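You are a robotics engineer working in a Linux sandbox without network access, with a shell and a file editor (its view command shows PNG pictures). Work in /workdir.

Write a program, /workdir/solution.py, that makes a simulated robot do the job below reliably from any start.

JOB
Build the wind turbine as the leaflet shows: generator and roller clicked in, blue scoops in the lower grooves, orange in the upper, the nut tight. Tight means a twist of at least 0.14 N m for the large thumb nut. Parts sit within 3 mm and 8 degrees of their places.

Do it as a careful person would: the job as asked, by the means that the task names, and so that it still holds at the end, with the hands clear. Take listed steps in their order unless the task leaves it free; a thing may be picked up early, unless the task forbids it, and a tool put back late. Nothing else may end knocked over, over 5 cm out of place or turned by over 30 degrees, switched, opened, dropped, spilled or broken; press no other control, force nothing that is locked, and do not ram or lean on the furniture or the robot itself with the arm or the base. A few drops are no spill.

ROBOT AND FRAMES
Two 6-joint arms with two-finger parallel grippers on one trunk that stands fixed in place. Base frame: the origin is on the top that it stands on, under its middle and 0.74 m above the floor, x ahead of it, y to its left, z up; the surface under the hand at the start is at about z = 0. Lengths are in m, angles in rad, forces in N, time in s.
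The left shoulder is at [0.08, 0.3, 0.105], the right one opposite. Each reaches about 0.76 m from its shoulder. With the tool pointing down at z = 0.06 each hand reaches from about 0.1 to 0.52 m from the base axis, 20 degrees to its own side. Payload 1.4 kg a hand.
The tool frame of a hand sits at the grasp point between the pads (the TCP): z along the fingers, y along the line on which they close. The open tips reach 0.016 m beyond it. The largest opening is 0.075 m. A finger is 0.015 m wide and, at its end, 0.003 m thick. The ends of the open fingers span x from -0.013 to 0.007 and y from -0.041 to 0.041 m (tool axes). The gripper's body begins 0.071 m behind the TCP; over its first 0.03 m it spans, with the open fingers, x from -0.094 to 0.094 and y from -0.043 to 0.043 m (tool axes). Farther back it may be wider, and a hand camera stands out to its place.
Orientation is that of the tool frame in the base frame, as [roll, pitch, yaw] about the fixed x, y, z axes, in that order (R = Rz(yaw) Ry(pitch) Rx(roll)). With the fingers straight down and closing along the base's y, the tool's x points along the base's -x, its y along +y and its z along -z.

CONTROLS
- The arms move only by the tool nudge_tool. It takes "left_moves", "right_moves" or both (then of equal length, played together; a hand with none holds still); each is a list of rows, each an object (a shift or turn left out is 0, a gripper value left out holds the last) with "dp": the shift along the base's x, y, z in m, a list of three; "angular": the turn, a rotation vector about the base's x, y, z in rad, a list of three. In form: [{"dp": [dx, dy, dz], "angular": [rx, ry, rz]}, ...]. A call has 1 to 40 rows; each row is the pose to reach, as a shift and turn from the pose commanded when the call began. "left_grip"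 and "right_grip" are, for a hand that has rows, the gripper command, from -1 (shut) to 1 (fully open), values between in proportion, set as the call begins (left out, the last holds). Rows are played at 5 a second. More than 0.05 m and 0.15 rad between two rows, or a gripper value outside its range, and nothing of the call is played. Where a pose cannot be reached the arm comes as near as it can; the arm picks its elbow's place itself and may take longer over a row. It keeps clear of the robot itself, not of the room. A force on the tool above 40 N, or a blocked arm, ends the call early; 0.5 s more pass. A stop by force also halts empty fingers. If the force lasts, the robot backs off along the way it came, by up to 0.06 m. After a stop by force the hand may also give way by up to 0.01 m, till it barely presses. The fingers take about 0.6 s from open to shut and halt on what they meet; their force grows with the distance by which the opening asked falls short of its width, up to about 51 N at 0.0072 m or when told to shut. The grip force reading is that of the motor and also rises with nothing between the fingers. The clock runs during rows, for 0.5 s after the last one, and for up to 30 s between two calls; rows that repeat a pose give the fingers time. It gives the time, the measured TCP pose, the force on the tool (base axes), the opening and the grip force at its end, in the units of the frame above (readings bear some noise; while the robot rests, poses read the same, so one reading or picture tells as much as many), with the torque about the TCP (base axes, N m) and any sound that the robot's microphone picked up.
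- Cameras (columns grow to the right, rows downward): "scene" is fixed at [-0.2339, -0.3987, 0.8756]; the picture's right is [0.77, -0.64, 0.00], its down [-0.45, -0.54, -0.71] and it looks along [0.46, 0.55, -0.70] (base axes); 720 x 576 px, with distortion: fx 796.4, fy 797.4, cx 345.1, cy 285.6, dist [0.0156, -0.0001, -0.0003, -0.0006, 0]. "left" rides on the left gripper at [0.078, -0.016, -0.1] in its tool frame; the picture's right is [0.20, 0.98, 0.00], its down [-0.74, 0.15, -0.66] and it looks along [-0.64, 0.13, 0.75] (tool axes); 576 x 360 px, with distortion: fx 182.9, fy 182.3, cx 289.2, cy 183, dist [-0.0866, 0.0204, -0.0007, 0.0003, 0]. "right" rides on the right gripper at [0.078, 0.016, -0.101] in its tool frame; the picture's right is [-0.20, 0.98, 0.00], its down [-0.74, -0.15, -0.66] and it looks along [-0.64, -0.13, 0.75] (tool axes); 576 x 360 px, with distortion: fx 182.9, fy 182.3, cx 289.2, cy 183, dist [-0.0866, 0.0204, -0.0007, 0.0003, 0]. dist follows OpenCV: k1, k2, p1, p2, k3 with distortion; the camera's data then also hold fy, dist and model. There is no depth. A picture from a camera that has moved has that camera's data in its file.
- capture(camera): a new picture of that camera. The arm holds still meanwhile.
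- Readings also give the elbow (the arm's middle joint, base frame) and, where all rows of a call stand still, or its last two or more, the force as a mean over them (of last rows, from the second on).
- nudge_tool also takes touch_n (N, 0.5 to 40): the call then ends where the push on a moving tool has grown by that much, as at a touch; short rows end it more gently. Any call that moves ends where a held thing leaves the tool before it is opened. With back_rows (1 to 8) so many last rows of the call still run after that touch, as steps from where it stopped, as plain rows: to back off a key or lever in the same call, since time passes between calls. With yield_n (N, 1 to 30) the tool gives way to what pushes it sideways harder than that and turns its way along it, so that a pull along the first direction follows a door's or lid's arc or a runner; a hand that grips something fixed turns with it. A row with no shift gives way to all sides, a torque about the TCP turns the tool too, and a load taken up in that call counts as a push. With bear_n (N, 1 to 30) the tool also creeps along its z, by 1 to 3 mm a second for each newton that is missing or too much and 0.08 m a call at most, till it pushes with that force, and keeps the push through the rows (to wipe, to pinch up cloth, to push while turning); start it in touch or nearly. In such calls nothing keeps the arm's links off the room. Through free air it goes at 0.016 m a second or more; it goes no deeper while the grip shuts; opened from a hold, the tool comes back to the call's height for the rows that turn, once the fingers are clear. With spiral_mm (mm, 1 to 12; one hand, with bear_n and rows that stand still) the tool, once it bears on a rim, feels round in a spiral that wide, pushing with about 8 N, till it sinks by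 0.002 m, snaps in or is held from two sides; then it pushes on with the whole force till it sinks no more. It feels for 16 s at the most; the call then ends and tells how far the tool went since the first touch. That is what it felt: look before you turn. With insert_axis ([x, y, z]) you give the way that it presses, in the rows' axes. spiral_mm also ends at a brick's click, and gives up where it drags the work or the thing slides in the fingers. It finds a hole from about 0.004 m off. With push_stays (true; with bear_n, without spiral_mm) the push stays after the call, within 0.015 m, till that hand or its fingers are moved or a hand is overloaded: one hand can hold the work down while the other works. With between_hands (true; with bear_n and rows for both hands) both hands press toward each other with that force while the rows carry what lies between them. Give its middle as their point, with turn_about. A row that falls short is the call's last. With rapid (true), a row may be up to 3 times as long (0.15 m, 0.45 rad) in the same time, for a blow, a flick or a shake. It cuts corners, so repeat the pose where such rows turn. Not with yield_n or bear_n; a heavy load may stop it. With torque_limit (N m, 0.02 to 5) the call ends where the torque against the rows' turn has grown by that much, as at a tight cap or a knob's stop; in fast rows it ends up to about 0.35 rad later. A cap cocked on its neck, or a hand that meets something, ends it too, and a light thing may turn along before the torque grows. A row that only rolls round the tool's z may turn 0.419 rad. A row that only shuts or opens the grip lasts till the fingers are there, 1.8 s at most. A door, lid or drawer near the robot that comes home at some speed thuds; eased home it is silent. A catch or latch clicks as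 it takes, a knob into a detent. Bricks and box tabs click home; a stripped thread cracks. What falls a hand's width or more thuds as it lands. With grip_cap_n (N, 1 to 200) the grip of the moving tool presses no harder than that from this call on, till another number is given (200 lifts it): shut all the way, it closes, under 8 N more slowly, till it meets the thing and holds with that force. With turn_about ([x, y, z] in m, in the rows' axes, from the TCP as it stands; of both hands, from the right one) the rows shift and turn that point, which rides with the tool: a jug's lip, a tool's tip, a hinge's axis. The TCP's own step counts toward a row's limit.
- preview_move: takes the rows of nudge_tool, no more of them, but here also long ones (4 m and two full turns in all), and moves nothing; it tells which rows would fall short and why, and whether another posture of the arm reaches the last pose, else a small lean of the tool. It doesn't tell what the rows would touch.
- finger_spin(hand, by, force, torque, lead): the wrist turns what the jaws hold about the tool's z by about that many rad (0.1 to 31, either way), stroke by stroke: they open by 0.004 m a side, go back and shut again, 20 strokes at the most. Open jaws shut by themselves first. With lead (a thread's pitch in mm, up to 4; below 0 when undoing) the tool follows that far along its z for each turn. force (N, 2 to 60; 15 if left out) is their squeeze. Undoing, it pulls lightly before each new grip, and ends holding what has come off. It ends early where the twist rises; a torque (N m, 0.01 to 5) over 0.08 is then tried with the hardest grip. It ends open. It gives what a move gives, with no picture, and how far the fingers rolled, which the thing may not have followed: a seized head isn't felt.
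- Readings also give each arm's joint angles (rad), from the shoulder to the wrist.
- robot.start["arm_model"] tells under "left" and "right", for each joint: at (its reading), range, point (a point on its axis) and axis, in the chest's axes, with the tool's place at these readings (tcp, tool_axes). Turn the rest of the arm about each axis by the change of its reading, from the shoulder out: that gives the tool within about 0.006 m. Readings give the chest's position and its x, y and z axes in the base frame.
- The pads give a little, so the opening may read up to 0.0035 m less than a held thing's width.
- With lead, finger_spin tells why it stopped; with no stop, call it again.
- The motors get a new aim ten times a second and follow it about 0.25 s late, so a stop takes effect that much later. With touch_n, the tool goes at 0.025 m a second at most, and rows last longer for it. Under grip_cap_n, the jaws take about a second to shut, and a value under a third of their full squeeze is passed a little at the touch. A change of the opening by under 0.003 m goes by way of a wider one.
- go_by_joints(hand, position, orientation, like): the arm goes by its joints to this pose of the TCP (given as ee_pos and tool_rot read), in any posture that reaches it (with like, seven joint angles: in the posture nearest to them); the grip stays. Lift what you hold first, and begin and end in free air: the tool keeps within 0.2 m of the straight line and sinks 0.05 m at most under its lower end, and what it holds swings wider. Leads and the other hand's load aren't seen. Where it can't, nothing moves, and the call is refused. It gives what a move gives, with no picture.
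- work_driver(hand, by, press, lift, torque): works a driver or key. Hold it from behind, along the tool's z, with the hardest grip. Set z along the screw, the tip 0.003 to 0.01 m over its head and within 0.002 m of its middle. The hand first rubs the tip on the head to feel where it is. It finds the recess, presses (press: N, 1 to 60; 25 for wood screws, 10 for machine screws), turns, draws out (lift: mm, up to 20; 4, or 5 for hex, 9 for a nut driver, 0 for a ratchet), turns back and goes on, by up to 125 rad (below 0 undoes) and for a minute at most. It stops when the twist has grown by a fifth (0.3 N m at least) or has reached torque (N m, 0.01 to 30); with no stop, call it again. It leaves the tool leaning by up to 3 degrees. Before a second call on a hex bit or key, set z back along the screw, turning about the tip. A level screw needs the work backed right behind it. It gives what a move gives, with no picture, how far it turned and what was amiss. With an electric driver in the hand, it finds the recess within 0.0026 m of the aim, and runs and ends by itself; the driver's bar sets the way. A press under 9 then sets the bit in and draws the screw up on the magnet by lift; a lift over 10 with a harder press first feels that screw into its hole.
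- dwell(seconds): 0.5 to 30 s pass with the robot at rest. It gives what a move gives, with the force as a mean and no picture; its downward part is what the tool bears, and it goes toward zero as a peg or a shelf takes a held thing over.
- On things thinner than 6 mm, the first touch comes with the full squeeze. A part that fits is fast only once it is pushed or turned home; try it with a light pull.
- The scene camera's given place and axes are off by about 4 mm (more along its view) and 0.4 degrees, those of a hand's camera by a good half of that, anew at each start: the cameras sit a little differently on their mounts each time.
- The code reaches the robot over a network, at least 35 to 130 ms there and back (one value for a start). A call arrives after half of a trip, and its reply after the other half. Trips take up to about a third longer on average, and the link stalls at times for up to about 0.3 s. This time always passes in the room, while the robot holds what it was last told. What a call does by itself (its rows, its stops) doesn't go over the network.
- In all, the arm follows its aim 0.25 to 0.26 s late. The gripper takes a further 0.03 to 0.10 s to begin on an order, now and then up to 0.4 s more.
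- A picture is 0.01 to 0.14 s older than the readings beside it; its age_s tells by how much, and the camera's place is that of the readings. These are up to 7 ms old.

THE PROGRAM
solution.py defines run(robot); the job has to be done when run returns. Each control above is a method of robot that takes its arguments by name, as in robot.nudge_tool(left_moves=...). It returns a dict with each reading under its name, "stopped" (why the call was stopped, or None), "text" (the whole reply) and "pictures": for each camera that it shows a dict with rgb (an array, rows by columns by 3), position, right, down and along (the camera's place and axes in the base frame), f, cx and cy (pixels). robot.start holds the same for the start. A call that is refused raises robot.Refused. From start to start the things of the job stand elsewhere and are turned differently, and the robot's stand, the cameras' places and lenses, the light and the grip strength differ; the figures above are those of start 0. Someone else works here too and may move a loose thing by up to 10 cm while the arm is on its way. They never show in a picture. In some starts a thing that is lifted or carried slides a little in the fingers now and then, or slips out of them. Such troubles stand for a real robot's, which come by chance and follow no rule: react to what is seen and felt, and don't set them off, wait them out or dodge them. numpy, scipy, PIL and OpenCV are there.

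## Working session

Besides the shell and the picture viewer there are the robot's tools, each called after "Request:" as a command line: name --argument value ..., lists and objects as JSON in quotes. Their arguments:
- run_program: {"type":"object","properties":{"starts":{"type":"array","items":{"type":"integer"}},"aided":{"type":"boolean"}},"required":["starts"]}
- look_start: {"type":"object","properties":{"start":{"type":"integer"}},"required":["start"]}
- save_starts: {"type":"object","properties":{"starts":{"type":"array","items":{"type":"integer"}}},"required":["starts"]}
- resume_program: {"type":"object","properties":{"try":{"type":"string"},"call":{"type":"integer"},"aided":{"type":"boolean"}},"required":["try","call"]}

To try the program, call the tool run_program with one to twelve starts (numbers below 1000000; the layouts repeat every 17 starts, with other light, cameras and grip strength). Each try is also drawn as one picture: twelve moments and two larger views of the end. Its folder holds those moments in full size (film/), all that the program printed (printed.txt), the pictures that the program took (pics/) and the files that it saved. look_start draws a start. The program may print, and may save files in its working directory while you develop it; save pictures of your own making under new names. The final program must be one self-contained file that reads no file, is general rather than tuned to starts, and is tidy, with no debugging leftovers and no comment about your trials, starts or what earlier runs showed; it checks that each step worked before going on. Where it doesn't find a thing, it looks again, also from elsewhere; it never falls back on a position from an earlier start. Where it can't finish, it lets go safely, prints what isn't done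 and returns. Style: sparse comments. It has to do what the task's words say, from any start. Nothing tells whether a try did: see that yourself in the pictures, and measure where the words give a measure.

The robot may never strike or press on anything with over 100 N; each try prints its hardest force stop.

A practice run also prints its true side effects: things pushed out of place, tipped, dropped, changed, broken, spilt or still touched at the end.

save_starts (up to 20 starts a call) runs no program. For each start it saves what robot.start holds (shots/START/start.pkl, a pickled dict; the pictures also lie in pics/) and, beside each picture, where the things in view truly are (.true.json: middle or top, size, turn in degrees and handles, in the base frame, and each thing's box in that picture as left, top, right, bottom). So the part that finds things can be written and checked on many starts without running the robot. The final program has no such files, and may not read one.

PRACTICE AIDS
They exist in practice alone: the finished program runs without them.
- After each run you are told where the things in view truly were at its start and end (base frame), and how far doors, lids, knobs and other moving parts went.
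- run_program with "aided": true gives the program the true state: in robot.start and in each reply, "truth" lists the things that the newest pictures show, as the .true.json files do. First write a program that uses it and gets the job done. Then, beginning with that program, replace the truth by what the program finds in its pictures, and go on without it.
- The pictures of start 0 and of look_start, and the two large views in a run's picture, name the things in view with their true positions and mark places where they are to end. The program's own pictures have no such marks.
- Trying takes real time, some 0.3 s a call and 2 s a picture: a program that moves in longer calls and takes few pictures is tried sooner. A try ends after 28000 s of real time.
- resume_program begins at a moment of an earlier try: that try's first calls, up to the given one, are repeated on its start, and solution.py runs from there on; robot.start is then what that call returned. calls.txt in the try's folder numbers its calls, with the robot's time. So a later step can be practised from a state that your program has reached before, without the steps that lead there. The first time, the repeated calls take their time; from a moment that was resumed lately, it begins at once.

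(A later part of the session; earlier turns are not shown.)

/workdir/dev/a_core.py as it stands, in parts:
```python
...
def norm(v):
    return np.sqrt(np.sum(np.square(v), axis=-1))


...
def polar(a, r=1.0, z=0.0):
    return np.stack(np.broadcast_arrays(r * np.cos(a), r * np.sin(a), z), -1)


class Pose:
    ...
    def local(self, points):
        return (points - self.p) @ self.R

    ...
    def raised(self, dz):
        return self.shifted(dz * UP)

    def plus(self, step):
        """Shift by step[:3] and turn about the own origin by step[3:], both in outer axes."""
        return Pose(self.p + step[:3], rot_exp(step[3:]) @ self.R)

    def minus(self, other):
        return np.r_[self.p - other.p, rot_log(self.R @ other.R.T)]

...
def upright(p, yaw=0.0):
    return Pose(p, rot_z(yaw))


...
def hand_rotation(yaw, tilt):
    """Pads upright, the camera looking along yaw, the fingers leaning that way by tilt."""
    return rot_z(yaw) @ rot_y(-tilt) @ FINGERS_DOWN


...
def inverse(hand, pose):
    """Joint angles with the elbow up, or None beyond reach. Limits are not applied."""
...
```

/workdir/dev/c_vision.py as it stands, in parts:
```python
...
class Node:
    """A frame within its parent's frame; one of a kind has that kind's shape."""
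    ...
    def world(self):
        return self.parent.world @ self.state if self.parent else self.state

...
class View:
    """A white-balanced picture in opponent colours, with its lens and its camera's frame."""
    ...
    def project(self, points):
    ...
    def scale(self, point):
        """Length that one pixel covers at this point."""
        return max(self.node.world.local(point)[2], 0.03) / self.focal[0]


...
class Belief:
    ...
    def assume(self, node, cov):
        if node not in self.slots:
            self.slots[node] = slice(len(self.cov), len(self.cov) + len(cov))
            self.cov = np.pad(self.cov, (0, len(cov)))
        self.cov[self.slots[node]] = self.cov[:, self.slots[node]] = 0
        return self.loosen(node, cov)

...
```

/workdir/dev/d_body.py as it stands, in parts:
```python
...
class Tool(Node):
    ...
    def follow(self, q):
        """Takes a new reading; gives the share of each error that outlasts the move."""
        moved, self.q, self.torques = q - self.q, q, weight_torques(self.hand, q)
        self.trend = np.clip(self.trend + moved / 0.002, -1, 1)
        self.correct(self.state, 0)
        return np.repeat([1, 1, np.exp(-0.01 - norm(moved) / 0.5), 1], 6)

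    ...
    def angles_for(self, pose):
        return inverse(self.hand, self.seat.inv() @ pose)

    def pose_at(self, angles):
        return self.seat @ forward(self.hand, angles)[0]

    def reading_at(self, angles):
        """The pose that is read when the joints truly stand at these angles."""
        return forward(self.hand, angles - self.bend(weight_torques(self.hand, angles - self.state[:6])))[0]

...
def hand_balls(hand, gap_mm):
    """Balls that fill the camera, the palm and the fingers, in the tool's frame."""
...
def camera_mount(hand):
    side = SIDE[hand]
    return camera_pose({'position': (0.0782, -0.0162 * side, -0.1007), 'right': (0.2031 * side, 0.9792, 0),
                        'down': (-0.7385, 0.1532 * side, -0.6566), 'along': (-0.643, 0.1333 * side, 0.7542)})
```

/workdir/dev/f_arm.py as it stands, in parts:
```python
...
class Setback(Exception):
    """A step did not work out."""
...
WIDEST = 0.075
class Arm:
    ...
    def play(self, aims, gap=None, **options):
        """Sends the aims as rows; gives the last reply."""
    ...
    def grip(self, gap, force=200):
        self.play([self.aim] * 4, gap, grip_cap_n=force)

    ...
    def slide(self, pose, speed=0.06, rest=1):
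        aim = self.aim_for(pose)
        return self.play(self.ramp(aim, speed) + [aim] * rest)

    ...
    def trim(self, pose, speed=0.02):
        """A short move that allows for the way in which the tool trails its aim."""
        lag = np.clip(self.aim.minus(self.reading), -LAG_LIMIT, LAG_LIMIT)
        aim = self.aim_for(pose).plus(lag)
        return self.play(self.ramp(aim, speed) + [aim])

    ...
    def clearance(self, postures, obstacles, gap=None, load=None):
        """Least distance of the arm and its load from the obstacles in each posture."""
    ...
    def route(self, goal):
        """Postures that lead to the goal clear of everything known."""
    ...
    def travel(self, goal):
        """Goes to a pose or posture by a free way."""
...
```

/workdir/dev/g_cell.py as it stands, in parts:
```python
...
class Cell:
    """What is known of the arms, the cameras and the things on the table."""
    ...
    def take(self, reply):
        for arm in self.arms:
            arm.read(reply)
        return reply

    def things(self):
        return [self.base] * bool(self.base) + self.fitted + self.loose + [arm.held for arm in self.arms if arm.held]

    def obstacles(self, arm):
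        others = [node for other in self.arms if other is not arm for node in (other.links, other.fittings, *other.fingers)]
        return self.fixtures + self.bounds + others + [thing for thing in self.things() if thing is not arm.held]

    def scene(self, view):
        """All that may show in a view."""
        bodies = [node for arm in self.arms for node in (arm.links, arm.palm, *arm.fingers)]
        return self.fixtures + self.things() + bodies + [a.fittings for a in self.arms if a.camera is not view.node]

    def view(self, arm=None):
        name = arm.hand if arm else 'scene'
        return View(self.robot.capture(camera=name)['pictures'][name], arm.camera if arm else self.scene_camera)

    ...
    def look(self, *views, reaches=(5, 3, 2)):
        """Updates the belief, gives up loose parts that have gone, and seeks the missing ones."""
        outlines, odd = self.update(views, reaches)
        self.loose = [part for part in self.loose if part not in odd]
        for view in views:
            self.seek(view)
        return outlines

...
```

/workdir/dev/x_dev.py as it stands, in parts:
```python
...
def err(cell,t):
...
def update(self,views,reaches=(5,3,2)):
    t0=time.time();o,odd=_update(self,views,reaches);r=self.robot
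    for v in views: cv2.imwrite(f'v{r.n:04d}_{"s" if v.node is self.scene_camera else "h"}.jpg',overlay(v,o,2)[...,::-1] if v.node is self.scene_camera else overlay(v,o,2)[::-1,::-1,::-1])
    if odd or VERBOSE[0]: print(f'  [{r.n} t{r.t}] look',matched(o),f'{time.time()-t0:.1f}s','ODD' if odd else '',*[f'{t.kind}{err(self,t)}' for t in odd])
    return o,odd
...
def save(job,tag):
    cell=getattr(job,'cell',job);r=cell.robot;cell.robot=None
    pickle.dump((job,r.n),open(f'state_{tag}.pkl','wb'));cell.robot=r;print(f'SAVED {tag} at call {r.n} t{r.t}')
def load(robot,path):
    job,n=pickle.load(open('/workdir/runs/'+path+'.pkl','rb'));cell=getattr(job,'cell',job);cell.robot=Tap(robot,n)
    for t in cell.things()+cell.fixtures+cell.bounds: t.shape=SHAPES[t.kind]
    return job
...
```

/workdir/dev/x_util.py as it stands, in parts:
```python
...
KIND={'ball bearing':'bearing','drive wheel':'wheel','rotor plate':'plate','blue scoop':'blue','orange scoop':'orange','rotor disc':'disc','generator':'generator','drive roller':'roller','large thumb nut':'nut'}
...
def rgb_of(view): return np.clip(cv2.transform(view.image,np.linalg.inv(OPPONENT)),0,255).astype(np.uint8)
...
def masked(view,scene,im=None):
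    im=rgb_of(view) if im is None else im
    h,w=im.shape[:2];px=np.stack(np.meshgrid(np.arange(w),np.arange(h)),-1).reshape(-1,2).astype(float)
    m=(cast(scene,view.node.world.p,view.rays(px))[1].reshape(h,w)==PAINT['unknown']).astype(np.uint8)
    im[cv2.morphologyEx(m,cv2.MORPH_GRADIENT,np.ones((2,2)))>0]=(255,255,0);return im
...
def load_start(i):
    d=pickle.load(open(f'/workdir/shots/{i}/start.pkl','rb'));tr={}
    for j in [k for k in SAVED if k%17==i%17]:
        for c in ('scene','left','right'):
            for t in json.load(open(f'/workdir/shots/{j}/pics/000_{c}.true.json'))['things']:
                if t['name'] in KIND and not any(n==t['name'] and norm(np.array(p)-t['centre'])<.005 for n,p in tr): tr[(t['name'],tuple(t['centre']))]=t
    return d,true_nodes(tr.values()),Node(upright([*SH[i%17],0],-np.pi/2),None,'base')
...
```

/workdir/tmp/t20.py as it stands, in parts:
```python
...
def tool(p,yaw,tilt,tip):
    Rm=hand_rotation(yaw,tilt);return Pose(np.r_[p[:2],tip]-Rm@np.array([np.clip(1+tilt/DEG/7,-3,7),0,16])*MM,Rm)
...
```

```bash
cd /workdir; cat > dev/h_plan.py <<'E'
from g_cell import *
import collections


# --------------------------------------------------------- choosing grasps

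# Width between the pads, height of the finger tips on the part (mm), leans of the hand, the best first (degrees), squeeze (N).
Hold = collections.namedtuple('Hold', 'width tip tilts squeeze')
HOLDS = {
    'generator': Hold(28, 9, (0, 10, 20, 35), 40), 'roller': Hold(14, 2, (10, 0, 20, 35), 40),
    'bearing': Hold(22, 1, (45, 40, 35, 25), 25), 'wheel': Hold(56, 1.5, (45, 40, 35, 25), 25),
    'plate': Hold(18, 43, (37, 42), 40), 'blue': Hold(2, 42, (20, 10, 30), 30), 'orange': Hold(2, 42, (20, 10, 30), 30),
    'disc': Hold(18, 4, (22, 30, 38), 40), 'nut': Hold(30, 2.5, (25, 32, 40), 25),
}
Plan = collections.namedtuple('Plan', 'cost arm part grasp')


def grasp_pose(point, yaw, tilt):
    """The tool's pose that has the lowest point of the finger tips at this point of a part."""
    R = hand_rotation(yaw, tilt)
    forward_by = min(7, 1 + tilt / DEG / 7)
    return Pose(point - R @ (forward_by, 0, 16) * MM + (7 - forward_by) * MM * np.sin(tilt) * UP, R)


def grasps(kind):
    """Ways to hold a part as (cost, the tool's pose in the part's frame)."""
    hold = HOLDS[kind]
    for rank, tilt in enumerate(np.array(hold.tilts) * DEG):
        if kind in SCOOPS:
            for arc, side in itertools.product(np.linspace(-45, 45, 7) * DEG, (-1, 1)):
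                yield 0.5 * rank + arc ** 2, grasp_pose(polar(arc, 17 * MM, hold.tip * MM), arc + side * np.pi / 2, tilt)
        else:
            for yaw in np.arange(0, 120, 15) * DEG if kind == 'plate' else (0,):
                yield 0.5 * rank, grasp_pose(hold.tip * MM * UP, yaw, tilt)


def turns(kind):
    """Turns about its axis that leave a part as it was."""
    yaws = (0,) if kind in SCOOPS else THIRDS if kind == 'plate' else np.arange(0, 360, 12) * DEG
    return [upright((0, 0, 0), yaw) for yaw in yaws]


def open_gap(kind):
    return min((HOLDS[kind].width + 16) * MM, WIDEST)


def hover_height(kind):
    return SHAPES[kind].height + (12 - HOLDS[kind].tip) * MM


def effort(arm, poses, rises, obstacles, gap):
    """How awkward each tool pose is, taken at each of these heights above it; infinite where it can't be taken."""
    postures = [[arm.tool.angles_for(pose.raised(dz)) for dz in rises] for pose in poses]
    room = np.array([min(map(arm.tool.room, column)) for column in postures])
    costs, within = np.full(len(poses), np.inf), np.flatnonzero(room > 0.04)
    if len(within):
        free = arm.clearance([q for i in within for q in postures[i]], obstacles, gap).reshape(len(within), -1).min(1)
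        wrist = np.array([postures[i][0][4:] for i in within])
        costs[within] = np.where(free > 2 * MM, 0.1 / room[within] + 8 * MM / np.clip(free, MM, 0.03) + 0.15 * norm(wrist) ** 2, np.inf)
    return costs


def easiest(arm, places, holds, rises, obstacles, gap):
    """For each grasp, the least effort among these poses of the part, and the number of that pose."""
    costs = effort(arm, [place @ grasp for grasp in holds for place in places], rises, obstacles, gap).reshape(len(holds), -1)
    return costs.min(1), costs.argmin(1)
E
cat > tmp/t21.py <<'E'
import sys;sys.path.insert(0,'/workdir/dev')
from x_dev import *
from h_plan import *
STEPS=[('generator',(35,0,16),0,5),('roller',(35,0,41),0,10),('bearing',(0,0,36),0,159),('wheel',(0,0,44),0,151),('plate',(0,0,57),0,138),*[('blue',(0,0,57),0,4.5)]*3,('plate',(0,0,113),60,82),*[('orange',(0,0,113),60,4.5)]*3,('disc',(0,0,169),0,26),('nut',(0,0,183),0,12)]
for i in map(int,sys.argv[1:]):
    d,parts,base=load_start(i)
    class R: start=d
    cell=Cell(R);L,Rr=cell.arms;cell.base=base;cell.loose=list(parts);cell.fixtures.append(Node(Pose(),base,'leaflets'));cell.bounds=[Node(Pose(), base, kind) for kind in ('wall', 'other kit')]
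    out=[];t0=time.time()
    for kind,p,yaw,depth in STEPS:
        seat=base.world@upright(np.array(p)*MM,yaw*DEG)
        if kind in SCOOPS: places=[s for s in (seat@upright((0,0,0),a)@GROOVE for a in THIRDS) if all(norm(s.p-f.world.p)>.005 for f in cell.fitted)]
        else: places=[seat@t for t in turns(kind)]
        own,G=zip(*grasps(kind));obs=cell.fixtures+cell.bounds+cell.things()
        low=max(depth-75,0)*MM if kind in('bearing','wheel') else 0
        pc,pi=easiest(L,places,G,(low,(depth+10)*MM),obs,(HOLDS[kind].width+8)*MM)
        best=(np.inf,None,0,0);cands=[t for t in cell.loose if t.kind==kind];anyp=[]
        for part in cands:
            o=[t for t in obs if t is not part]
            kc,ki=easiest(L,[part.world@t for t in turns(kind)],G,(0,hover_height(kind)),o,open_gap(kind))
            kr,_=easiest(Rr,[part.world@t for t in turns(kind)],G,(0,hover_height(kind)),o,open_gap(kind))
            tot=kc+pc+own;j=tot.argmin();anyp.append((round(kc.min(),1),round(kr.min(),1)))
            if tot[j]<=best[0]: best=(tot[j],part,j,ki[j])
        if not cands: out.append(f'{kind}:--');j=pc.argmin()
        else:
            c,part,j,k=best;cell.loose.remove(part)
            if not np.isfinite(c): j=pc.argmin()
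            out.append(f'{kind[:3]}:{c:.1f}/{pc[j]:.1f} t{np.arccos(-G[j].R[2,2])/DEG:.0f}'+('' if np.isfinite(c) else ' '+str(np.array(anyp).tolist())))
        cell.fitted.append(Node(places[pi[j]],None,kind))
    print(i,f'{time.time()-t0:.0f}s',' | '.join(out))
E
python3 tmp/t21.py $(seq 0 16)
```

```text
0 1s gen:inf/1.7 t10 [[0.6, 0.7]] | rol:2.7/2.0 t10 | bea:1.8/0.9 t45 | whe:1.5/0.4 t45 | pla:2.0/1.1 t42 | blu:3.2/1.9 t10 | blu:4.2/2.4 t10 | blu:inf/1.3 t30 [[inf, 0.5]] | pla:1.6/1.2 t37 | ora:1.6/1.0 t20 | ora:2.1/0.8 t20 | ora:3.4/2.2 t20 | dis:2.5/1.9 t22 | nut:1.8/1.1 t25
1 2s gen:2.8/1.7 t10 | rol:2.7/2.0 t10 | bea:2.0/0.9 t45 | whe:1.3/0.4 t45 | pla:2.2/1.1 t42 | blu:2.8/1.8 t10 | blu:3.4/2.0 t10 | blu:3.6/1.4 t30 | pla:1.8/1.3 t37 | ora:1.8/1.1 t20 | ora:2.3/1.3 t20 | ora:3.1/1.5 t30 | dis:2.5/1.8 t22 | nut:1.8/1.1 t25
2 2s gen:2.5/1.8 t0 | rol:2.8/2.1 t10 | bea:1.6/0.9 t45 | whe:1.4/0.4 t45 | pla:2.0/1.1 t42 | blu:2.8/1.7 t10 | blu:3.3/2.2 t10 | blu:4.0/1.7 t30 | pla:2.2/1.3 t37 | ora:1.8/1.2 t20 | ora:1.8/0.8 t20 | ora:inf/0.9 t30 [[inf, inf]] | dis:2.5/1.9 t22 | nut:1.7/1.1 t25
3 1s gen:inf/1.7 t10 [[inf, 1.2]] | rol:2.7/2.0 t10 | bea:2.3/0.9 t40 | whe:1.5/0.4 t45 | pla:2.1/1.1 t42 | blu:3.4/1.1 t30 | blu:4.3/2.0 t10 | blu:7.1/2.7 t30 | pla:1.6/1.2 t37 | ora:1.7/1.0 t20 | ora:inf/0.7 t30 [[0.9, 0.4], [inf, 0.4]] | ora:inf/1.0 t30 [[0.9, 0.4]] | dis:2.7/2.0 t22 | nut:1.8/1.1 t25
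4 1s gen:2.5/1.9 t0 | rol:3.2/1.9 t10 | bea:1.6/0.9 t45 | whe:1.6/0.4 t45 | pla:2.1/1.1 t42 | blu:2.9/1.9 t10 | blu:inf/1.2 t30 [[0.5, 0.5], [0.5, 0.4]] | blu:inf/2.0 t10 [[0.5, 0.5]] | pla:1.9/1.4 t37 | ora:1.5/1.0 t20 | ora:2.9/1.2 t30 | ora:inf/0.7 t30 [[inf, inf]] | dis:2.6/1.9 t22 | nut:3.0/1.1 t25
5 1s gen:2.9/2.0 t0 | rol:inf/2.0 t10 [[0.7, 0.6]] | bea:2.3/0.9 t40 | whe:1.3/0.4 t45 | pla:1.9/1.1 t42 | blu:3.0/2.1 t10 | blu:3.2/1.2 t30 | blu:inf/2.1 t10 [[0.5, 0.4]] | pla:1.6/1.2 t37 | ora:1.6/1.1 t20 | ora:2.4/1.2 t20 | ora:2.7/1.2 t30 | dis:2.5/2.0 t22 | nut:2.6/0.9 t40
6 1s gen:2.8/1.8 t0 | rol:3.8/2.0 t10 | bea:1.6/0.9 t45 | whe:1.3/0.4 t45 | pla:2.0/1.1 t42 | blu:2.9/1.8 t10 | blu:3.3/2.0 t10 | blu:4.0/2.1 t30 | pla:1.5/1.2 t37 | ora:1.8/1.0 t20 | ora:2.1/0.9 t20 | ora:3.2/1.7 t20 | dis:2.5/1.8 t22 | nut:3.4/0.9 t40
7 2s gen:3.7/1.9 t0 | rol:5.6/2.2 t0 | bea:1.6/0.9 t45 | whe:1.7/0.4 t45 | pla:2.0/1.1 t42 | blu:3.4/1.3 t30 | blu:4.5/2.1 t30 | blu:inf/1.9 t10 [[inf, 0.6]] | pla:1.6/1.2 t37 | ora:1.7/1.0 t20 | ora:2.7/1.0 t20 | ora:inf/1.3 t30 [[0.5, 0.4]] | dis:2.5/1.9 t22 | nut:1.8/1.1 t25
8 2s gen:2.7/1.8 t0 | rol:4.5/2.1 t0 | bea:1.6/0.9 t45 | whe:2.0/0.4 t45 | pla:2.0/1.1 t42 | blu:2.9/1.8 t10 | blu:3.8/2.1 t30 | blu:inf/1.6 t30 [[1.1, 1.1]] | pla:1.8/1.2 t37 | ora:1.7/1.2 t20 | ora:inf/0.6 t30 [[inf, inf], [inf, 1.0]] | ora:inf/1.1 t30 [[inf, inf]] | dis:2.4/1.8 t22 | nut:1.7/1.1 t25
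9 1s gen:2.6/2.0 t0 | rol:inf/2.0 t10 [[inf, 0.7]] | bea:1.6/0.9 t45 | whe:1.4/0.4 t45 | pla:2.0/1.1 t42 | blu:3.3/1.2 t30 | blu:inf/2.1 t10 [[0.5, 0.5], [1.0, 0.4]] | blu:inf/2.1 t10 [[0.5, 0.5]] | pla:1.7/1.2 t37 | ora:2.7/1.0 t30 | ora:inf/0.6 t30 [[inf, 0.4], [inf, inf]] | ora:inf/1.2 t30 [[inf, 0.4]] | dis:2.6/2.0 t22 | nut:1.8/1.1 t25
10 1s gen:3.1/1.8 t0 | rol:inf/1.9 t10 [[0.8, 0.6]] | bea:2.0/0.9 t45 | whe:1.7/0.4 t45 | pla:2.1/1.1 t42 | blu:3.1/1.9 t10 | blu:3.9/2.2 t30 | blu:inf/1.9 t10 [[0.4, 0.4]] | pla:1.6/1.2 t37 | ora:2.4/1.7 t20 | ora:2.5/1.5 t20 | ora:inf/1.3 t30 [[1.0, 0.5]] | dis:2.5/1.9 t22 | nut:3.3/1.1 t25
11 1s gen:2.8/1.8 t0 | rol:2.7/2.0 t10 | bea:1.6/0.9 t45 | whe:1.5/0.4 t45 | pla:2.2/1.1 t42 | blu:2.8/1.8 t10 | blu:3.8/2.1 t30 | blu:4.7/1.7 t30 | pla:1.7/1.2 t37 | ora:1.9/1.0 t20 | ora:4.6/1.4 t30 | ora:inf/0.6 t30 [[inf, inf]] | dis:2.4/1.8 t22 | nut:2.0/1.1 t25
12 1s gen:2.8/1.8 t0 | rol:3.0/2.0 t10 | bea:1.9/0.9 t45 | whe:1.7/0.4 t45 | pla:2.0/1.1 t42 | blu:2.9/1.8 t10 | blu:3.8/2.1 t30 | blu:inf/1.7 t30 [[0.4, 0.4]] | pla:1.7/1.3 t37 | ora:1.6/1.1 t20 | ora:2.0/1.3 t20 | ora:3.0/1.7 t20 | dis:2.4/1.8 t22 | nut:1.7/1.1 t25
13 1s gen:2.4/1.8 t0 | rol:3.0/2.0 t10 | bea:1.7/0.9 t45 | whe:inf/0.4 t45 [[inf, 2.9]] | pla:2.1/1.1 t42 | blu:3.2/1.8 t10 | blu:4.0/2.1 t30 | blu:inf/1.7 t30 [[0.4, 0.4]] | pla:1.8/1.2 t37 | ora:1.6/1.1 t20 | ora:2.0/1.3 t20 | ora:inf/1.4 t30 [[inf, 1.0]] | dis:2.4/1.8 t22 | nut:2.1/1.1 t25
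14 2s gen:2.5/1.8 t0 | rol:2.8/1.9 t10 | bea:2.2/0.9 t45 | whe:1.6/0.4 t45 | pla:2.0/1.1 t42 | blu:2.8/1.9 t10 | blu:2.9/1.9 t10 | blu:inf/1.2 t30 [[0.4, 0.4]] | pla:1.6/1.2 t37 | ora:2.0/0.8 t20 | ora:2.2/1.3 t20 | ora:3.2/1.9 t20 | dis:2.6/1.9 t22 | nut:1.8/1.1 t25
15 1s gen:2.7/1.8 t0 | rol:2.9/2.1 t10 | bea:1.8/0.9 t45 | whe:1.5/0.4 t45 | pla:2.0/1.1 t42 | blu:3.6/1.7 t10 | blu:3.7/1.4 t30 | blu:inf/1.7 t30 [[inf, inf]] | pla:1.9/1.2 t37 | ora:2.3/1.0 t20 | ora:2.9/0.6 t30 | ora:3.6/1.2 t20 | dis:2.6/1.9 t22 | nut:1.7/1.1 t25
16 2s gen:2.6/1.9 t0 | rol:3.2/2.4 t10 | bea:1.9/0.9 t45 | whe:1.1/0.4 t45 | pla:1.9/1.1 t42 | blu:3.2/1.7 t10 | blu:3.2/1.1 t30 | blu:4.6/3.1 t10 | pla:1.8/1.2 t37 | ora:1.6/0.9 t20 | ora:2.3/1.5 t20 | ora:inf/0.7 t30 [[0.5, inf]] | dis:2.3/1.7 t22 | nut:1.8/1.1 t25
```

```bash
cd /workdir; cat > dev/i_job.py <<'E'
from h_plan import *


# ---------------------------------------------------------- handling parts

def doubt_about(lever, shifts, turns):
    """Covariance of a pose that may shift (mm), and turn (degrees) about a point from which the lever leads to it."""
    A = np.eye(6)
    A[:3, 3:] = np.cross(np.eye(3), lever).T
    return A @ np.diag(np.square(np.r_[np.multiply(shifts, MM), np.multiply(turns, DEG)])) @ A.T


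class Job:
    def __init__(self, robot):
        self.cell = Cell(robot)

    def observe(self, arm, reaches=(5, 3, 2)):
        return self.cell.look(self.cell.view(), self.cell.view(arm), reaches=reaches)

    def pick(self, arm, part, grasp):
        cell, hold = self.cell, HOLDS[part.kind]
        arm.grip(open_gap(part.kind))
        arm.travel((part.world @ grasp).raised(hover_height(part.kind)))
        self.observe(arm, (10, 5, 3, 2))
        if part not in cell.loose:
            raise Setback(f'the {part.kind} has been moved')
        arm.slide((part.world @ grasp).raised(hover_height(part.kind) - 7 * MM), 0.02)
        arm.trim((part.world @ grasp).raised(3 * MM))
        self.observe(arm)
        arm.trim(part.world @ grasp, 0.01)
        off = (arm.tool.world.inv() @ part.world).minus(grasp.inv())
        print('pick off', off[:3] / MM, off[3:] / DEG)
        arm.play([arm.aim] * 7, 0, grip_cap_n=hold.squeeze)
        off = (arm.tool.world.inv() @ part.world).minus(grasp.inv())
        print('closed off', off[:3] / MM, off[3:] / DEG, 'gap', arm.gap / MM)
        cell.loose.remove(part)
        arm.held, part.parent, part.state = part, arm.tool, grasp.inv().plus(off * (1, 0, 1, 0, 1, 0))
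        sway = 8 if part.kind in SCOOPS else 0.5
        cell.belief.assume(part, doubt_about(part.state.p - (0, 0, 0.012), (1.5, 0.3 + sway / 5, 1.5), (sway, 2, sway)))
        arm.slide(arm.tool.world.raised(0.03), 0.04)
        self.observe(arm, (10, 5, 3, 2))
E
cat >> dev/x_dev.py <<'E'
from i_job import *
def truth_of(cell,t):
    c=[x for x in cell.robot.truth if KIND.get(x['name'])==t.kind]
    mid=t.world((.009*(t.kind in SCOOPS),0,t.shape.height/2))
    return min(c,key=lambda x:norm(mid-x['centre'])) if c else None
def tell(cell,t,tag=''):
    x=truth_of(cell,t);a=cell.arms[0]
    print(f'[{cell.robot.n}]',tag,t.kind,'est',(t.world.p*1000).round(2),'true',x and ((np.array(x['centre'])*1000).round(2),x['foot_top_z'],x['yaw'],x['tilt']),'err',err(cell,t),'lag',a.aim.minus(a.reading)[:3]*1000,'F',a.force)
def quick_plan(job,kind,places,rises,arm=None,only=None):
    cell=job.cell;arm=arm or cell.arms[0];own,G=zip(*(only or grasps(kind)));obs=cell.obstacles(arm)
    pc,pi=easiest(arm,places,G,rises,obs,(HOLDS[kind].width+8)*MM) if places else (np.zeros(len(G)),np.zeros(len(G),int));best=(np.inf,)
    for part in [t for t in cell.loose if t.kind==kind]:
        kc,ki=easiest(arm,[part.world@t for t in turns(kind)],G,(0,hover_height(kind)),[t for t in obs if t is not part],open_gap(kind))
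        tot=kc+pc+own;j=tot.argmin()
        if tot[j]<best[0]: best=(tot[j],part,j,ki[j])
    c,part,j,k=best;part.state=part.state@turns(kind)[k]
    print('plan',kind,round(c,1),'tilt',round(np.arccos(-G[j].R[2,2])/DEG))
    return part,G[j],pi[j]
E
cat > solution.py <<'E'
import sys
sys.path.insert(0,'/workdir/dev')
from x_dev import *
def run(robot):
    cell=load(robot,'011_start2/state_explored');job=Job.__new__(Job);job.cell=cell;L=cell.arms[0]
    seats=[Node(upright((.035,0,.016))@t,cell.base) for t in turns('generator')]
    part,G,k=quick_plan(job,'generator',[s.world for s in seats],(0,.015));seat=seats[k]
    job.pick(L,part,G);tell(cell,part,'lifted')
    goal=lambda h:seat.world.raised(h*MM)@part.state.inv()
    L.travel(goal(22));job.observe(L);tell(cell,part,'hover')
    L.slide(goal(14),.015);job.observe(L);tell(cell,part,'14')
    L.trim(goal(10),.01);job.observe(L);tell(cell,part,'10')
    L.trim(goal(7),.01);job.observe(L);tell(cell,part,'7')
    job.seat=seat;save(job,'gen7')
    for h in (5.5,4,2.5,1,0,-1):
        L.trim(goal(h),.01);job.observe(L);tell(cell,part,h)
E
```

```text
(no output)
```

Request:
resume_program --try "011_start2" --call 17 --aided true

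```text
start 2: the program crashed; ended at 64 s after 14 calls; force stops 1, the hardest at 44 N; side effects: turbine generator is still touched; picture: runs/012_start2/film.png
truly, at the start (base frame, m): ball bearing middle [0.453, 0.048, 0.004], turned -138.0 degrees; drive wheel middle [0.301, 0.447, 0.007], turned 47.0 degrees; rotor plate middle [0.43, 0.562, 0.028], turned 43.0 degrees; blue scoop middle [0.215, 0.33, 0.026], turned -89.0 degrees; blue scoop middle [0.299, 0.136, 0.026], turned -77.0 degrees; blue scoop middle [0.243, 0.107, 0.026], turned 19.0 degrees; rotor plate middle [0.447, 0.313, 0.028], turned 71.0 degrees; orange scoop middle [0.186, 0.186, 0.026], turned -130.0 degrees; orange scoop middle [0.356, 0.008, 0.026], turned 7.0 degrees; orange scoop middle [0.225, -0.073, 0.026], turned -73.0 degrees; rotor disc middle [0.148, 0.512, 0.007], turned -154.0 degrees; generator middle [0.386, 0.423, 0.018], turned 70.0 degrees; drive roller middle [0.235, 0.19, 0.006], turned -129.0 degrees; large thumb nut middle [0.392, 0.088, 0.008], turned -149.0 degrees; axle keeper middle [0.395, -0.22, 0.005], turned -90.0 degrees; buggy chassis middle [0.455, -0.41, 0.028], turned -90.0 degrees
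truly, at the end (base frame, m): ball bearing middle [0.453, 0.048, 0.004], turned -138.0 degrees; drive wheel middle [0.301, 0.447, 0.007], turned 47.0 degrees; rotor plate middle [0.43, 0.562, 0.028], turned 43.0 degrees; blue scoop middle [0.215, 0.33, 0.026], turned -89.0 degrees; blue scoop middle [0.299, 0.136, 0.026], turned -77.0 degrees; blue scoop middle [0.243, 0.107, 0.026], turned 19.0 degrees; rotor plate middle [0.447, 0.313, 0.028], turned 71.0 degrees; orange scoop middle [0.186, 0.186, 0.026], turned -130.0 degrees; orange scoop middle [0.356, 0.008, 0.026], turned 7.0 degrees; orange scoop middle [0.225, -0.073, 0.026], turned -73.0 degrees; rotor disc middle [0.148, 0.512, 0.007], turned -154.0 degrees; generator middle [0.383, 0.284, 0.079], turned 18.0 degrees; drive roller middle [0.235, 0.19, 0.006], turned -129.0 degrees; large thumb nut middle [0.392, 0.088, 0.008], turned -149.0 degrees; turbine leaflet middle [0.639, 0.215, 0.133], turned -88.0 degrees; buggy chassis middle [0.455, -0.41, 0.028], turned -90.0 degrees
plan generator 2.5 tilt 0
pick off [-1.48  0.44 -0.82] [-0.04 -0.37  0.38]
closed off [-1.05 -0.03 -1.33] [-0.03 -0.08  0.52] gap 26.8
[30] lifted generator est [385.59 422.83  26.98] true (array([385., 422.,  44.]), [0.027, 0.062], 71.0, 0) err (0.6 1 0.5) lag [0.82 0.11 2.77] F [ 0.9  0.4 -3.2]
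  [31 t64.0] stops so far: 1, the hardest at 44 N | stopped in row 13 (left hand): the force on the tool passed its limit at 44 N (the readings are from after the stop); the commanded pose is now the measured one
Traceback (most recent call last):
  File "solution.py", line 10, in run
    L.travel(goal(22));job.observe(L);tell(cell,part,'hover')
    ~~~~~~~~^^^^^^^^^^
  File "/workdir/dev/f_arm.py", line 171, in travel
    raise Setback(f'the arm stopped short ({reply["stopped"]})')
f_arm.Setback: the arm stopped short (stopped in row 13 (left hand): the force on the tool passed its limit at 44 N (the readings are from after the stop); the commanded pose is now the measured one)
```

View /workdir/runs/012_start2/film.png

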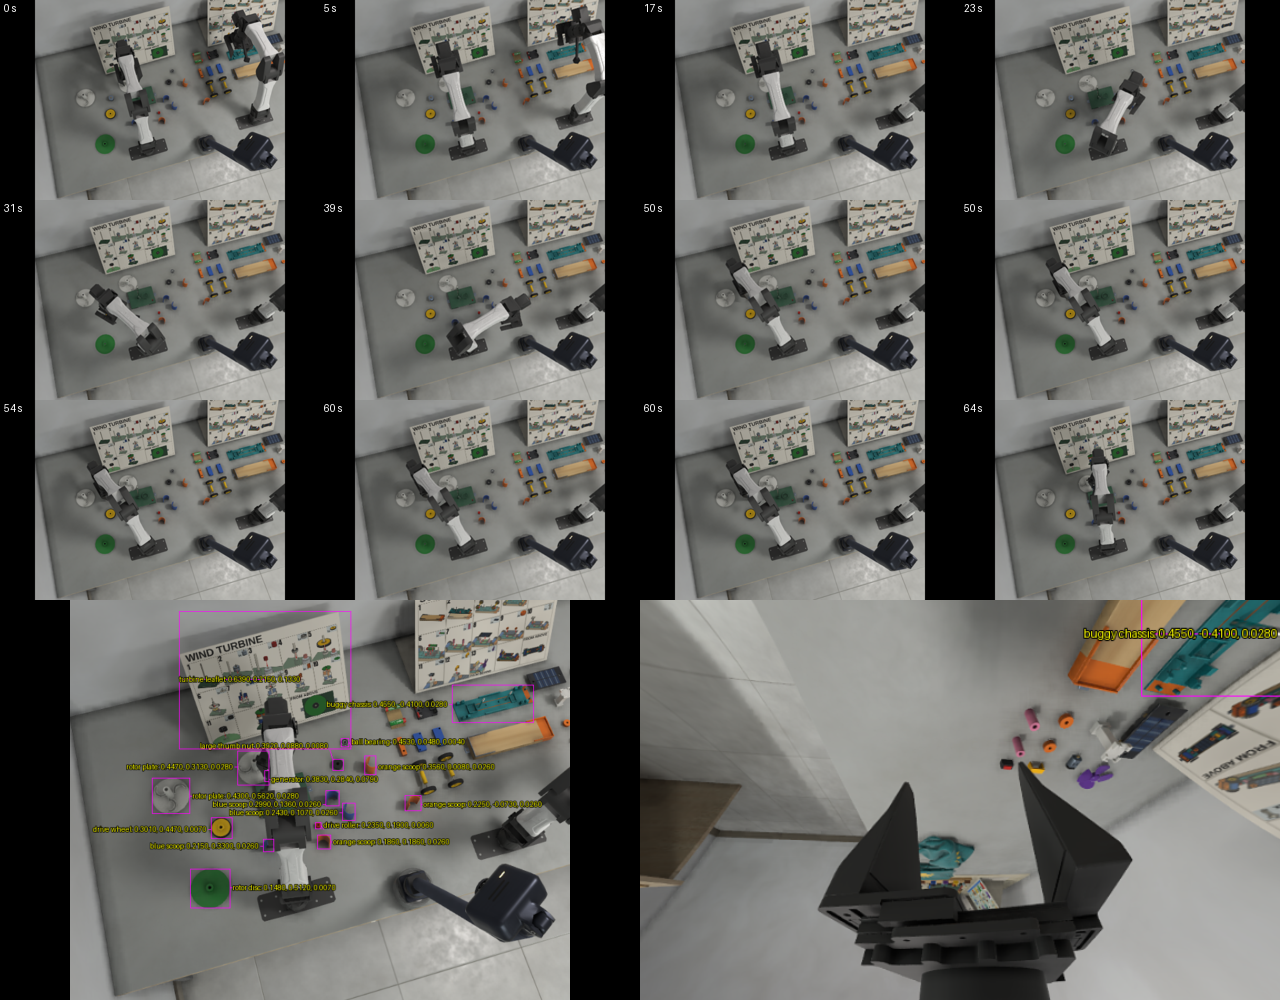

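```bash
cd /workdir; cat runs/012_start2/printed.txt | cut -c1-250; ls runs/012_start2 runs/012_start2/*/; cat runs/012_start2/calls.txt | tail -15
```

```text
plan generator 2.5 tilt 0
pick off [-1.48  0.44 -0.82] [-0.04 -0.37  0.38]
closed off [-1.05 -0.03 -1.33] [-0.03 -0.08  0.52] gap 26.8
[30] lifted generator est [385.59 422.83  26.98] true (array([385., 422.,  44.]), [0.027, 0.062], 71.0, 0) err (0.6 1 0.5) lag [0.82 0.11 2.77] F [ 0.9  0.4 -3.2]
  [31 t64.0] stops so far: 1, the hardest at 44 N | stopped in row 13 (left hand): the force on the tool passed its limit at 44 N (the readings are from after the stop); the commanded pose is now the measured one
Traceback (most recent call last):
  File "solution.py", line 10, in run
    L.travel(goal(22));job.observe(L);tell(cell,part,'hover')
    ~~~~~~~~^^^^^^^^^^
  File "/workdir/dev/f_arm.py", line 171, in travel
    raise Setback(f'the arm stopped short ({reply["stopped"]})')
f_arm.Setback: the arm stopped short (stopped in row 13 (left hand): the force on the tool passed its limit at 44 N (the readings are from after the stop); the commanded pose is now the measured one)
runs/012_start2:
calls.txt
film
film.png
pics
printed.txt
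solution.py
v0021_h.jpg
v0021_s.jpg
v0025_h.jpg
v0025_s.jpg
v0030_h.jpg
v0030_s.jpg

runs/012_start2/film/:
00_0s.png
01_5s.png
02_17s.png
03_23s.png
04_31s.png
05_39s.png
06_50s.png
07_50s.png
08_54s.png
09_60s.png
10_60s.png
11_64s.png

runs/012_start2/pics/:
023_scene.json
023_scene.png
027_scene.json
027_scene.png
028_left.json
028_left.png
031_scene.json
031_scene.png
032_left.json
032_left.png
037_scene.json
037_scene.png
038_left.json
038_left.png
17 39.5 s capture
18 41.4 s nudge_tool
19 49.9 s nudge_tool
20 49.9 s capture
21 50.0 s capture
22 51.6 s nudge_tool
23 53.9 s nudge_tool
24 54.0 s capture
25 54.0 s capture
26 55.9 s nudge_tool
27 58.7 s nudge_tool
28 60.2 s nudge_tool
29 60.3 s capture
30 60.4 s capture
31 64.0 s nudge_tool
```

```bash
cd /workdir; cat > solution.py <<'E'
import sys
sys.path.insert(0,'/workdir/dev')
from x_dev import *
def run(robot):
    cell=load(robot,'011_start2/state_explored');L=cell.arms[0];print(robot.start['text'])
    cell.take(robot.start);L.aim=L.reading
    T=L.tool.world;print(T.p*1000,L.tool.angles/DEG)
    print('shaft top in tool',T.local(cell.base.world((0,0,.195)))*1000,'foot',T.local(cell.base.world((0,0,.0)))*1000)
    for o in cell.obstacles(L):
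        c=L.clearance([L.tool.angles],[o])[0]
        if c<.04: print(o.kind,c)
    v=cell.view(L);s=cell.view()
    cv2.imwrite('/workdir/tmp/a.png',np.hstack([masked(s,cell.scene(s)),cv2.resize(rgb_of(v),(922,576))[::-1,::-1]])[...,::-1])
E
```

```text
(no output)
```

Request:
resume_program --try "012_start2" --call 31 --aided true

```text
start 2: the program ran to its end; ended at 64 s after 2 calls; force stops 1, the hardest at 44 N; side effects: turbine generator is still touched; picture: runs/013_start2/film.png
truly, at the start (base frame, m): ball bearing middle [0.453, 0.048, 0.004], turned -138.0 degrees; drive wheel middle [0.301, 0.447, 0.007], turned 47.0 degrees; rotor plate middle [0.43, 0.562, 0.028], turned 43.0 degrees; blue scoop middle [0.215, 0.33, 0.026], turned -89.0 degrees; blue scoop middle [0.299, 0.136, 0.026], turned -77.0 degrees; blue scoop middle [0.243, 0.107, 0.026], turned 19.0 degrees; rotor plate middle [0.447, 0.313, 0.028], turned 71.0 degrees; orange scoop middle [0.186, 0.186, 0.026], turned -130.0 degrees; orange scoop middle [0.356, 0.008, 0.026], turned 7.0 degrees; orange scoop middle [0.225, -0.073, 0.026], turned -73.0 degrees; rotor disc middle [0.148, 0.512, 0.007], turned -154.0 degrees; generator middle [0.386, 0.423, 0.018], turned 70.0 degrees; drive roller middle [0.235, 0.19, 0.006], turned -129.0 degrees; large thumb nut middle [0.392, 0.088, 0.008], turned -149.0 degrees; axle keeper middle [0.395, -0.22, 0.005], turned -90.0 degrees; buggy chassis middle [0.455, -0.41, 0.028], turned -90.0 degrees
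truly, at the end (base frame, m): ball bearing middle [0.453, 0.048, 0.004], turned -138.0 degrees; drive wheel middle [0.301, 0.447, 0.007], turned 47.0 degrees; rotor plate middle [0.43, 0.562, 0.028], turned 43.0 degrees; blue scoop middle [0.215, 0.33, 0.026], turned -89.0 degrees; blue scoop middle [0.299, 0.136, 0.026], turned -77.0 degrees; blue scoop middle [0.243, 0.107, 0.026], turned 19.0 degrees; rotor plate middle [0.447, 0.313, 0.028], turned 71.0 degrees; orange scoop middle [0.186, 0.186, 0.026], turned -130.0 degrees; orange scoop middle [0.356, 0.008, 0.026], turned 7.0 degrees; orange scoop middle [0.225, -0.073, 0.026], turned -73.0 degrees; rotor disc middle [0.148, 0.512, 0.007], turned -154.0 degrees; generator middle [0.383, 0.284, 0.079], turned 18.0 degrees; drive roller middle [0.235, 0.19, 0.006], turned -129.0 degrees; large thumb nut middle [0.392, 0.088, 0.008], turned -149.0 degrees; turbine leaflet middle [0.639, 0.215, 0.133], turned -88.0 degrees; buggy chassis middle [0.455, -0.41, 0.028], turned -90.0 degrees
time: 64.0
left_ee_pos: [0.3822, 0.2812, 0.0836]
left_tool_rot: [3.03, 0.017, 2.48]
left_contact_force: [-3.9, 2.2, 1.4]
left_wrist_torque: [-0.18, 0.31, -0.08]
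left_finger_gap: 0.0268
left_grip_force: 32.7
left_joint angles: [0.169, 0.281, 0.0, 1.67, 1.121, 1.66, -0.496]
left_elbow: [0.1521, 0.2839, 0.359]
right_ee_pos: [0.1541, -0.5424, 0.2025]
right_tool_rot: [3.136, 0.309, 1.941]
right_contact_force: [0.1, -0.4, 0.6]
right_wrist_torque: [0.01, 0.02, 0.0]
right_finger_gap: 0.0751
right_grip_force: 0.0
right_joint angles: [-1.203, -0.119, 0.0, 1.618, 1.333, 1.566, -0.003]
right_elbow: [0.056, -0.2888, 0.3671]
left joints allow a turn about the tool's z of: [1.571, -2.618]
chest position: [-0.0001, -0.0001, 0.1051]
chest axes: [[1.0, 0.0, 0.0], [0.0, 1.0, 0.0], [0.0, 0.0, 1.0]]
stops so far: 1, the hardest at 44 N
stopped in row 13 (left hand): the force on the tool passed its limit at 44 N (the readings are from after the stop); the commanded pose is now the measured one
[381.67 281.36  83.53] [ -9.75  16.72   5.68 -25.24   5.02 -27.87]
shaft top in tool [  24.2   -15.38 -113.97] foot [ 25.74 -36.26  79.91]
base 0.007868543742870392
```

View /workdir/tmp/a.png

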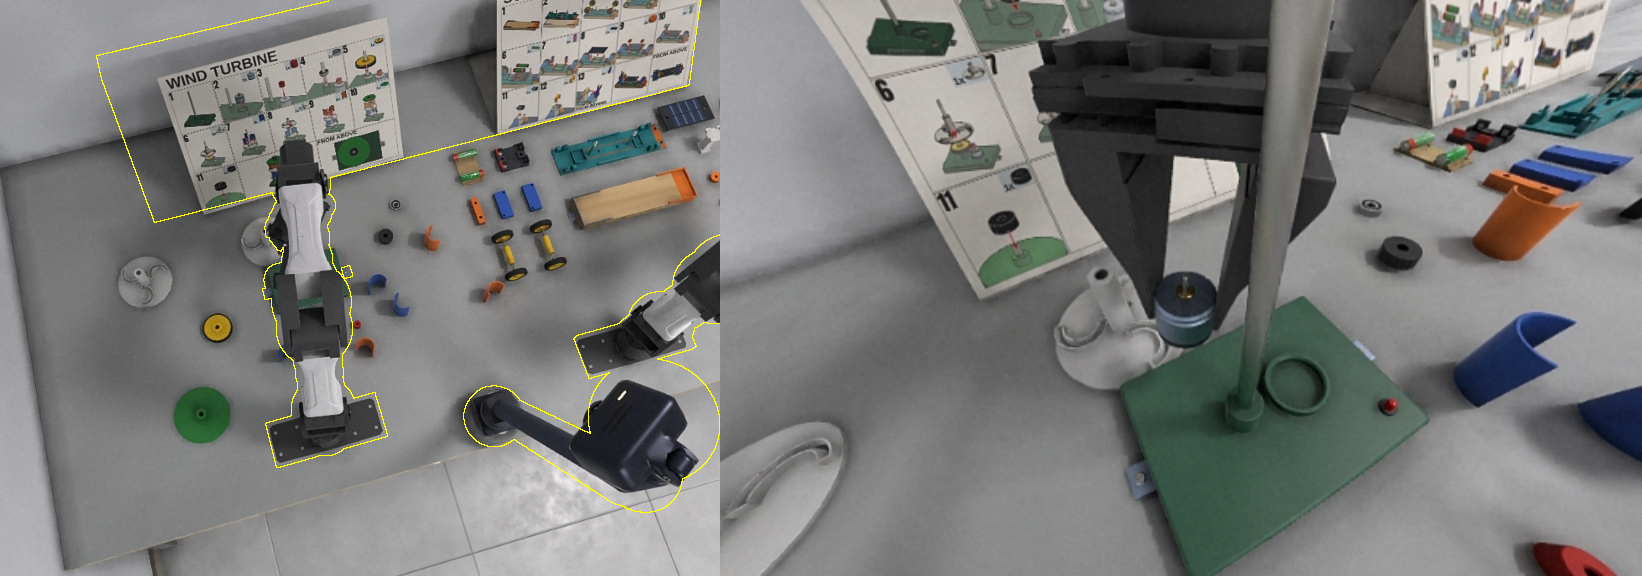

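```bash
cd /workdir; cat > tmp/t22.py <<'E'
import sys;sys.path.insert(0,'/workdir/dev')
from x_dev import *
class R: start={};Refused=None
cell=load(R,'011_start2/state_explored');job=Job.__new__(Job);job.cell=cell;L=cell.arms[0]
seats=[Node(upright((.035,0,.016))@t,cell.base) for t in turns('generator')]
part,G,k=quick_plan(job,'generator',[s.world for s in seats],(0,.015));seat=seats[k]
q=L.tool.angles_for((part.world@G).raised(.027));L.tool.follow(inverse('left',L.tool.reading_at(q)));L.gap=.027
cell.loose.remove(part);L.held=part;part.parent=L.tool;part.state=G.inv()
path=L.route(L.tool.angles_for(seat.world.raised(.022)@G))
for a,b in zip(path,path[1:]):
    print(a/DEG,b/DEG)
    for x in np.linspace(a,b,14):
        T=L.tool.pose_at(x);print((T.p*1000).round(),(T.local(cell.base.world((0,0,.195)))*1000).round(),(L.clearance([x],[cell.base])*1000).round(1))
E
python3 tmp/t22.py; python3 -c "
from PIL import Image
a=Image.open('runs/012_start2/film/01_5s.png');print(a.size)
b=Image.open('runs/012_start2/film/05_39s.png');c=Image.open('runs/012_start2/film/03_23s.png')
W,H=a.size
o=Image.new('RGB',(1500,500))
o.paste(a.crop((W*.72,0,W,H*.35)).resize((500,500),Image.LANCZOS),(0,0))
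o.paste(b.crop((W*.52,H*.35,W*.8,H*.7)).resize((500,500),Image.LANCZOS),(500,0))
o.paste(c.crop((W*.46,H*.28,W*.74,H*.63)).resize((500,500),Image.LANCZOS),(1000,0))
o.save('tmp/b.png')"
```

```text
plan generator 2.5 tilt 0
[ 19.84  28.34  -3.39 -24.45   0.11  -5.24] [ -5.13  23.05  -5.16 -17.43  -0.18 -24.85]
[387. 423.  52.] [  78. -132. -143.] [48.5]
[390. 412.  55.] [  71. -126. -140.] [46.4]
[392. 402.  58.] [  64. -120. -137.] [39.9]
[394. 392.  62.] [  57. -113. -133.] [43.1]
[395. 381.  65.] [  52. -106. -130.] [35.7]
[397. 371.  68.] [  47.  -98. -127.] [37.3]
[398. 361.  71.] [  43.  -91. -124.] [40.5]
[398. 350.  74.] [  40.  -83. -121.] [43.6]
[398. 340.  77.] [  38.  -75. -118.] [44.5]
[398. 330.  81.] [  36.  -68. -114.] [38.]
[398. 319.  84.] [  35.  -60. -111.] [32.4]
[398. 309.  87.] [  35.  -52. -108.] [28.1]
[397. 299.  90.] [  35.  -45. -105.] [25.4]
[395. 289.  93.] [  37.  -37. -102.] [24.6]
[ -5.13  23.05  -5.16 -17.43  -0.18 -24.85] [-14.42  15.16  12.24 -26.98  -0.25 -15.57]
[395. 289.  93.] [  37.  -37. -102.] [24.6]
[392. 284.  91.] [  36.  -32. -104.] [20.7]
[389. 280.  89.] [  35.  -27. -106.] [15.8]
[385. 276.  86.] [  34.  -21. -109.] [11.4]
[382. 272.  84.] [  33.  -16. -111.] [8.1]
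[378. 268.  82.] [  32.  -11. -113.] [5.7]
[374. 264.  80.] [  31.   -5. -115.] [4.8]
[371. 260.  77.] [  30.   -0. -118.] [5.6]
[367. 256.  75.] [  28.    5. -120.] [7.6]
[363. 253.  73.] [  26.   10. -122.] [11.4]
[359. 249.  70.] [  25.   15. -125.] [13.6]
[354. 246.  68.] [  23.   20. -127.] [10.6]
[350. 243.  65.] [  21.   25. -130.] [7.8]
[346. 239.  63.] [  19.   30. -132.] [5.6]
(640, 400)
```

View /workdir/tmp/b.png

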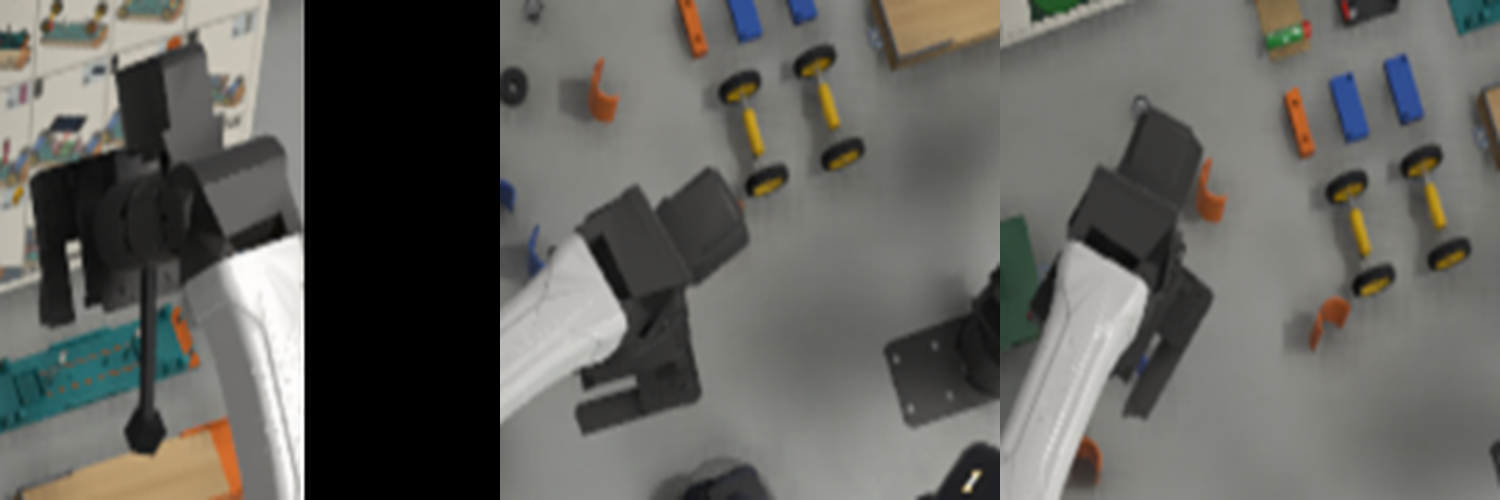

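```bash
cd /workdir; cat > solution.py <<'E'
import sys
sys.path.insert(0,'/workdir/dev')
from x_dev import *
def run(robot):
    cell=load(robot,'011_start2/state_explored');job=Job.__new__(Job);job.cell=cell;L=cell.arms[0];ims=[];out=[]
    print(cell.scene_camera.world.p)
    for q in ((-40,10,-15,-15,0,100),(-40,10,-15,-15,60,95),(-40,10,-15,-15,-60,-95),(-40,10,-15,-15,-20,95)):
        L.travel(np.array(q)*DEG);s=cell.view();cell.update([s,cell.view(L)],(10,5,3,2))
        out.append((rgb_of(s),s.focal,s.centre,s.dist,L.tool.world.inv()@s.node.world))
    pickle.dump(out,open('/workdir/tmp/stick.pkl','wb'))
E
cat > tmp/t23.py <<'E'
import sys;sys.path.insert(0,'/workdir/dev')
from x_dev import *
ims=[]
for rgb,f,c,dist,pose in pickle.load(open('/workdir/tmp/stick.pkl','rb')):
    v=View(dict(rgb=rgb,f=f[0],fy=f[1],cx=c[0],cy=c[1],dist=dist),Node(pose));C,r=hand_balls('left',75)
    m=v.project(np.array([.01,0,-.085]));h=int(.125/v.scale(np.array([0,0,-.1])));z=700/(2*h)
    M=np.array([[z,0,-z*(m[0]-h)],[0,z,-z*(m[1]-h)]]);im=cv2.warpAffine(np.clip(rgb*1.0,0,255).astype(np.uint8),M,(700,700),flags=cv2.INTER_CUBIC);im=(255*(im/255)**.6).astype(np.uint8)
    for p,rr in zip(C,r):
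        if p[2]<-.1:
            u=M@np.r_[v.project(p),1];cv2.circle(im,(int(u[0]),int(u[1])),int(rr/v.scale(p)*z),(255,255,0),1)
    u=M@np.r_[v.project(camera_mount('left').p),1];cv2.circle(im,(int(u[0]),int(u[1])),3,(255,0,0),-1)
    ims.append(im)
cv2.imwrite('/workdir/tmp/a.png',np.vstack([np.hstack(ims[:2]),np.hstack(ims[2:])])[...,::-1])
E
```

```text
(no output)
```

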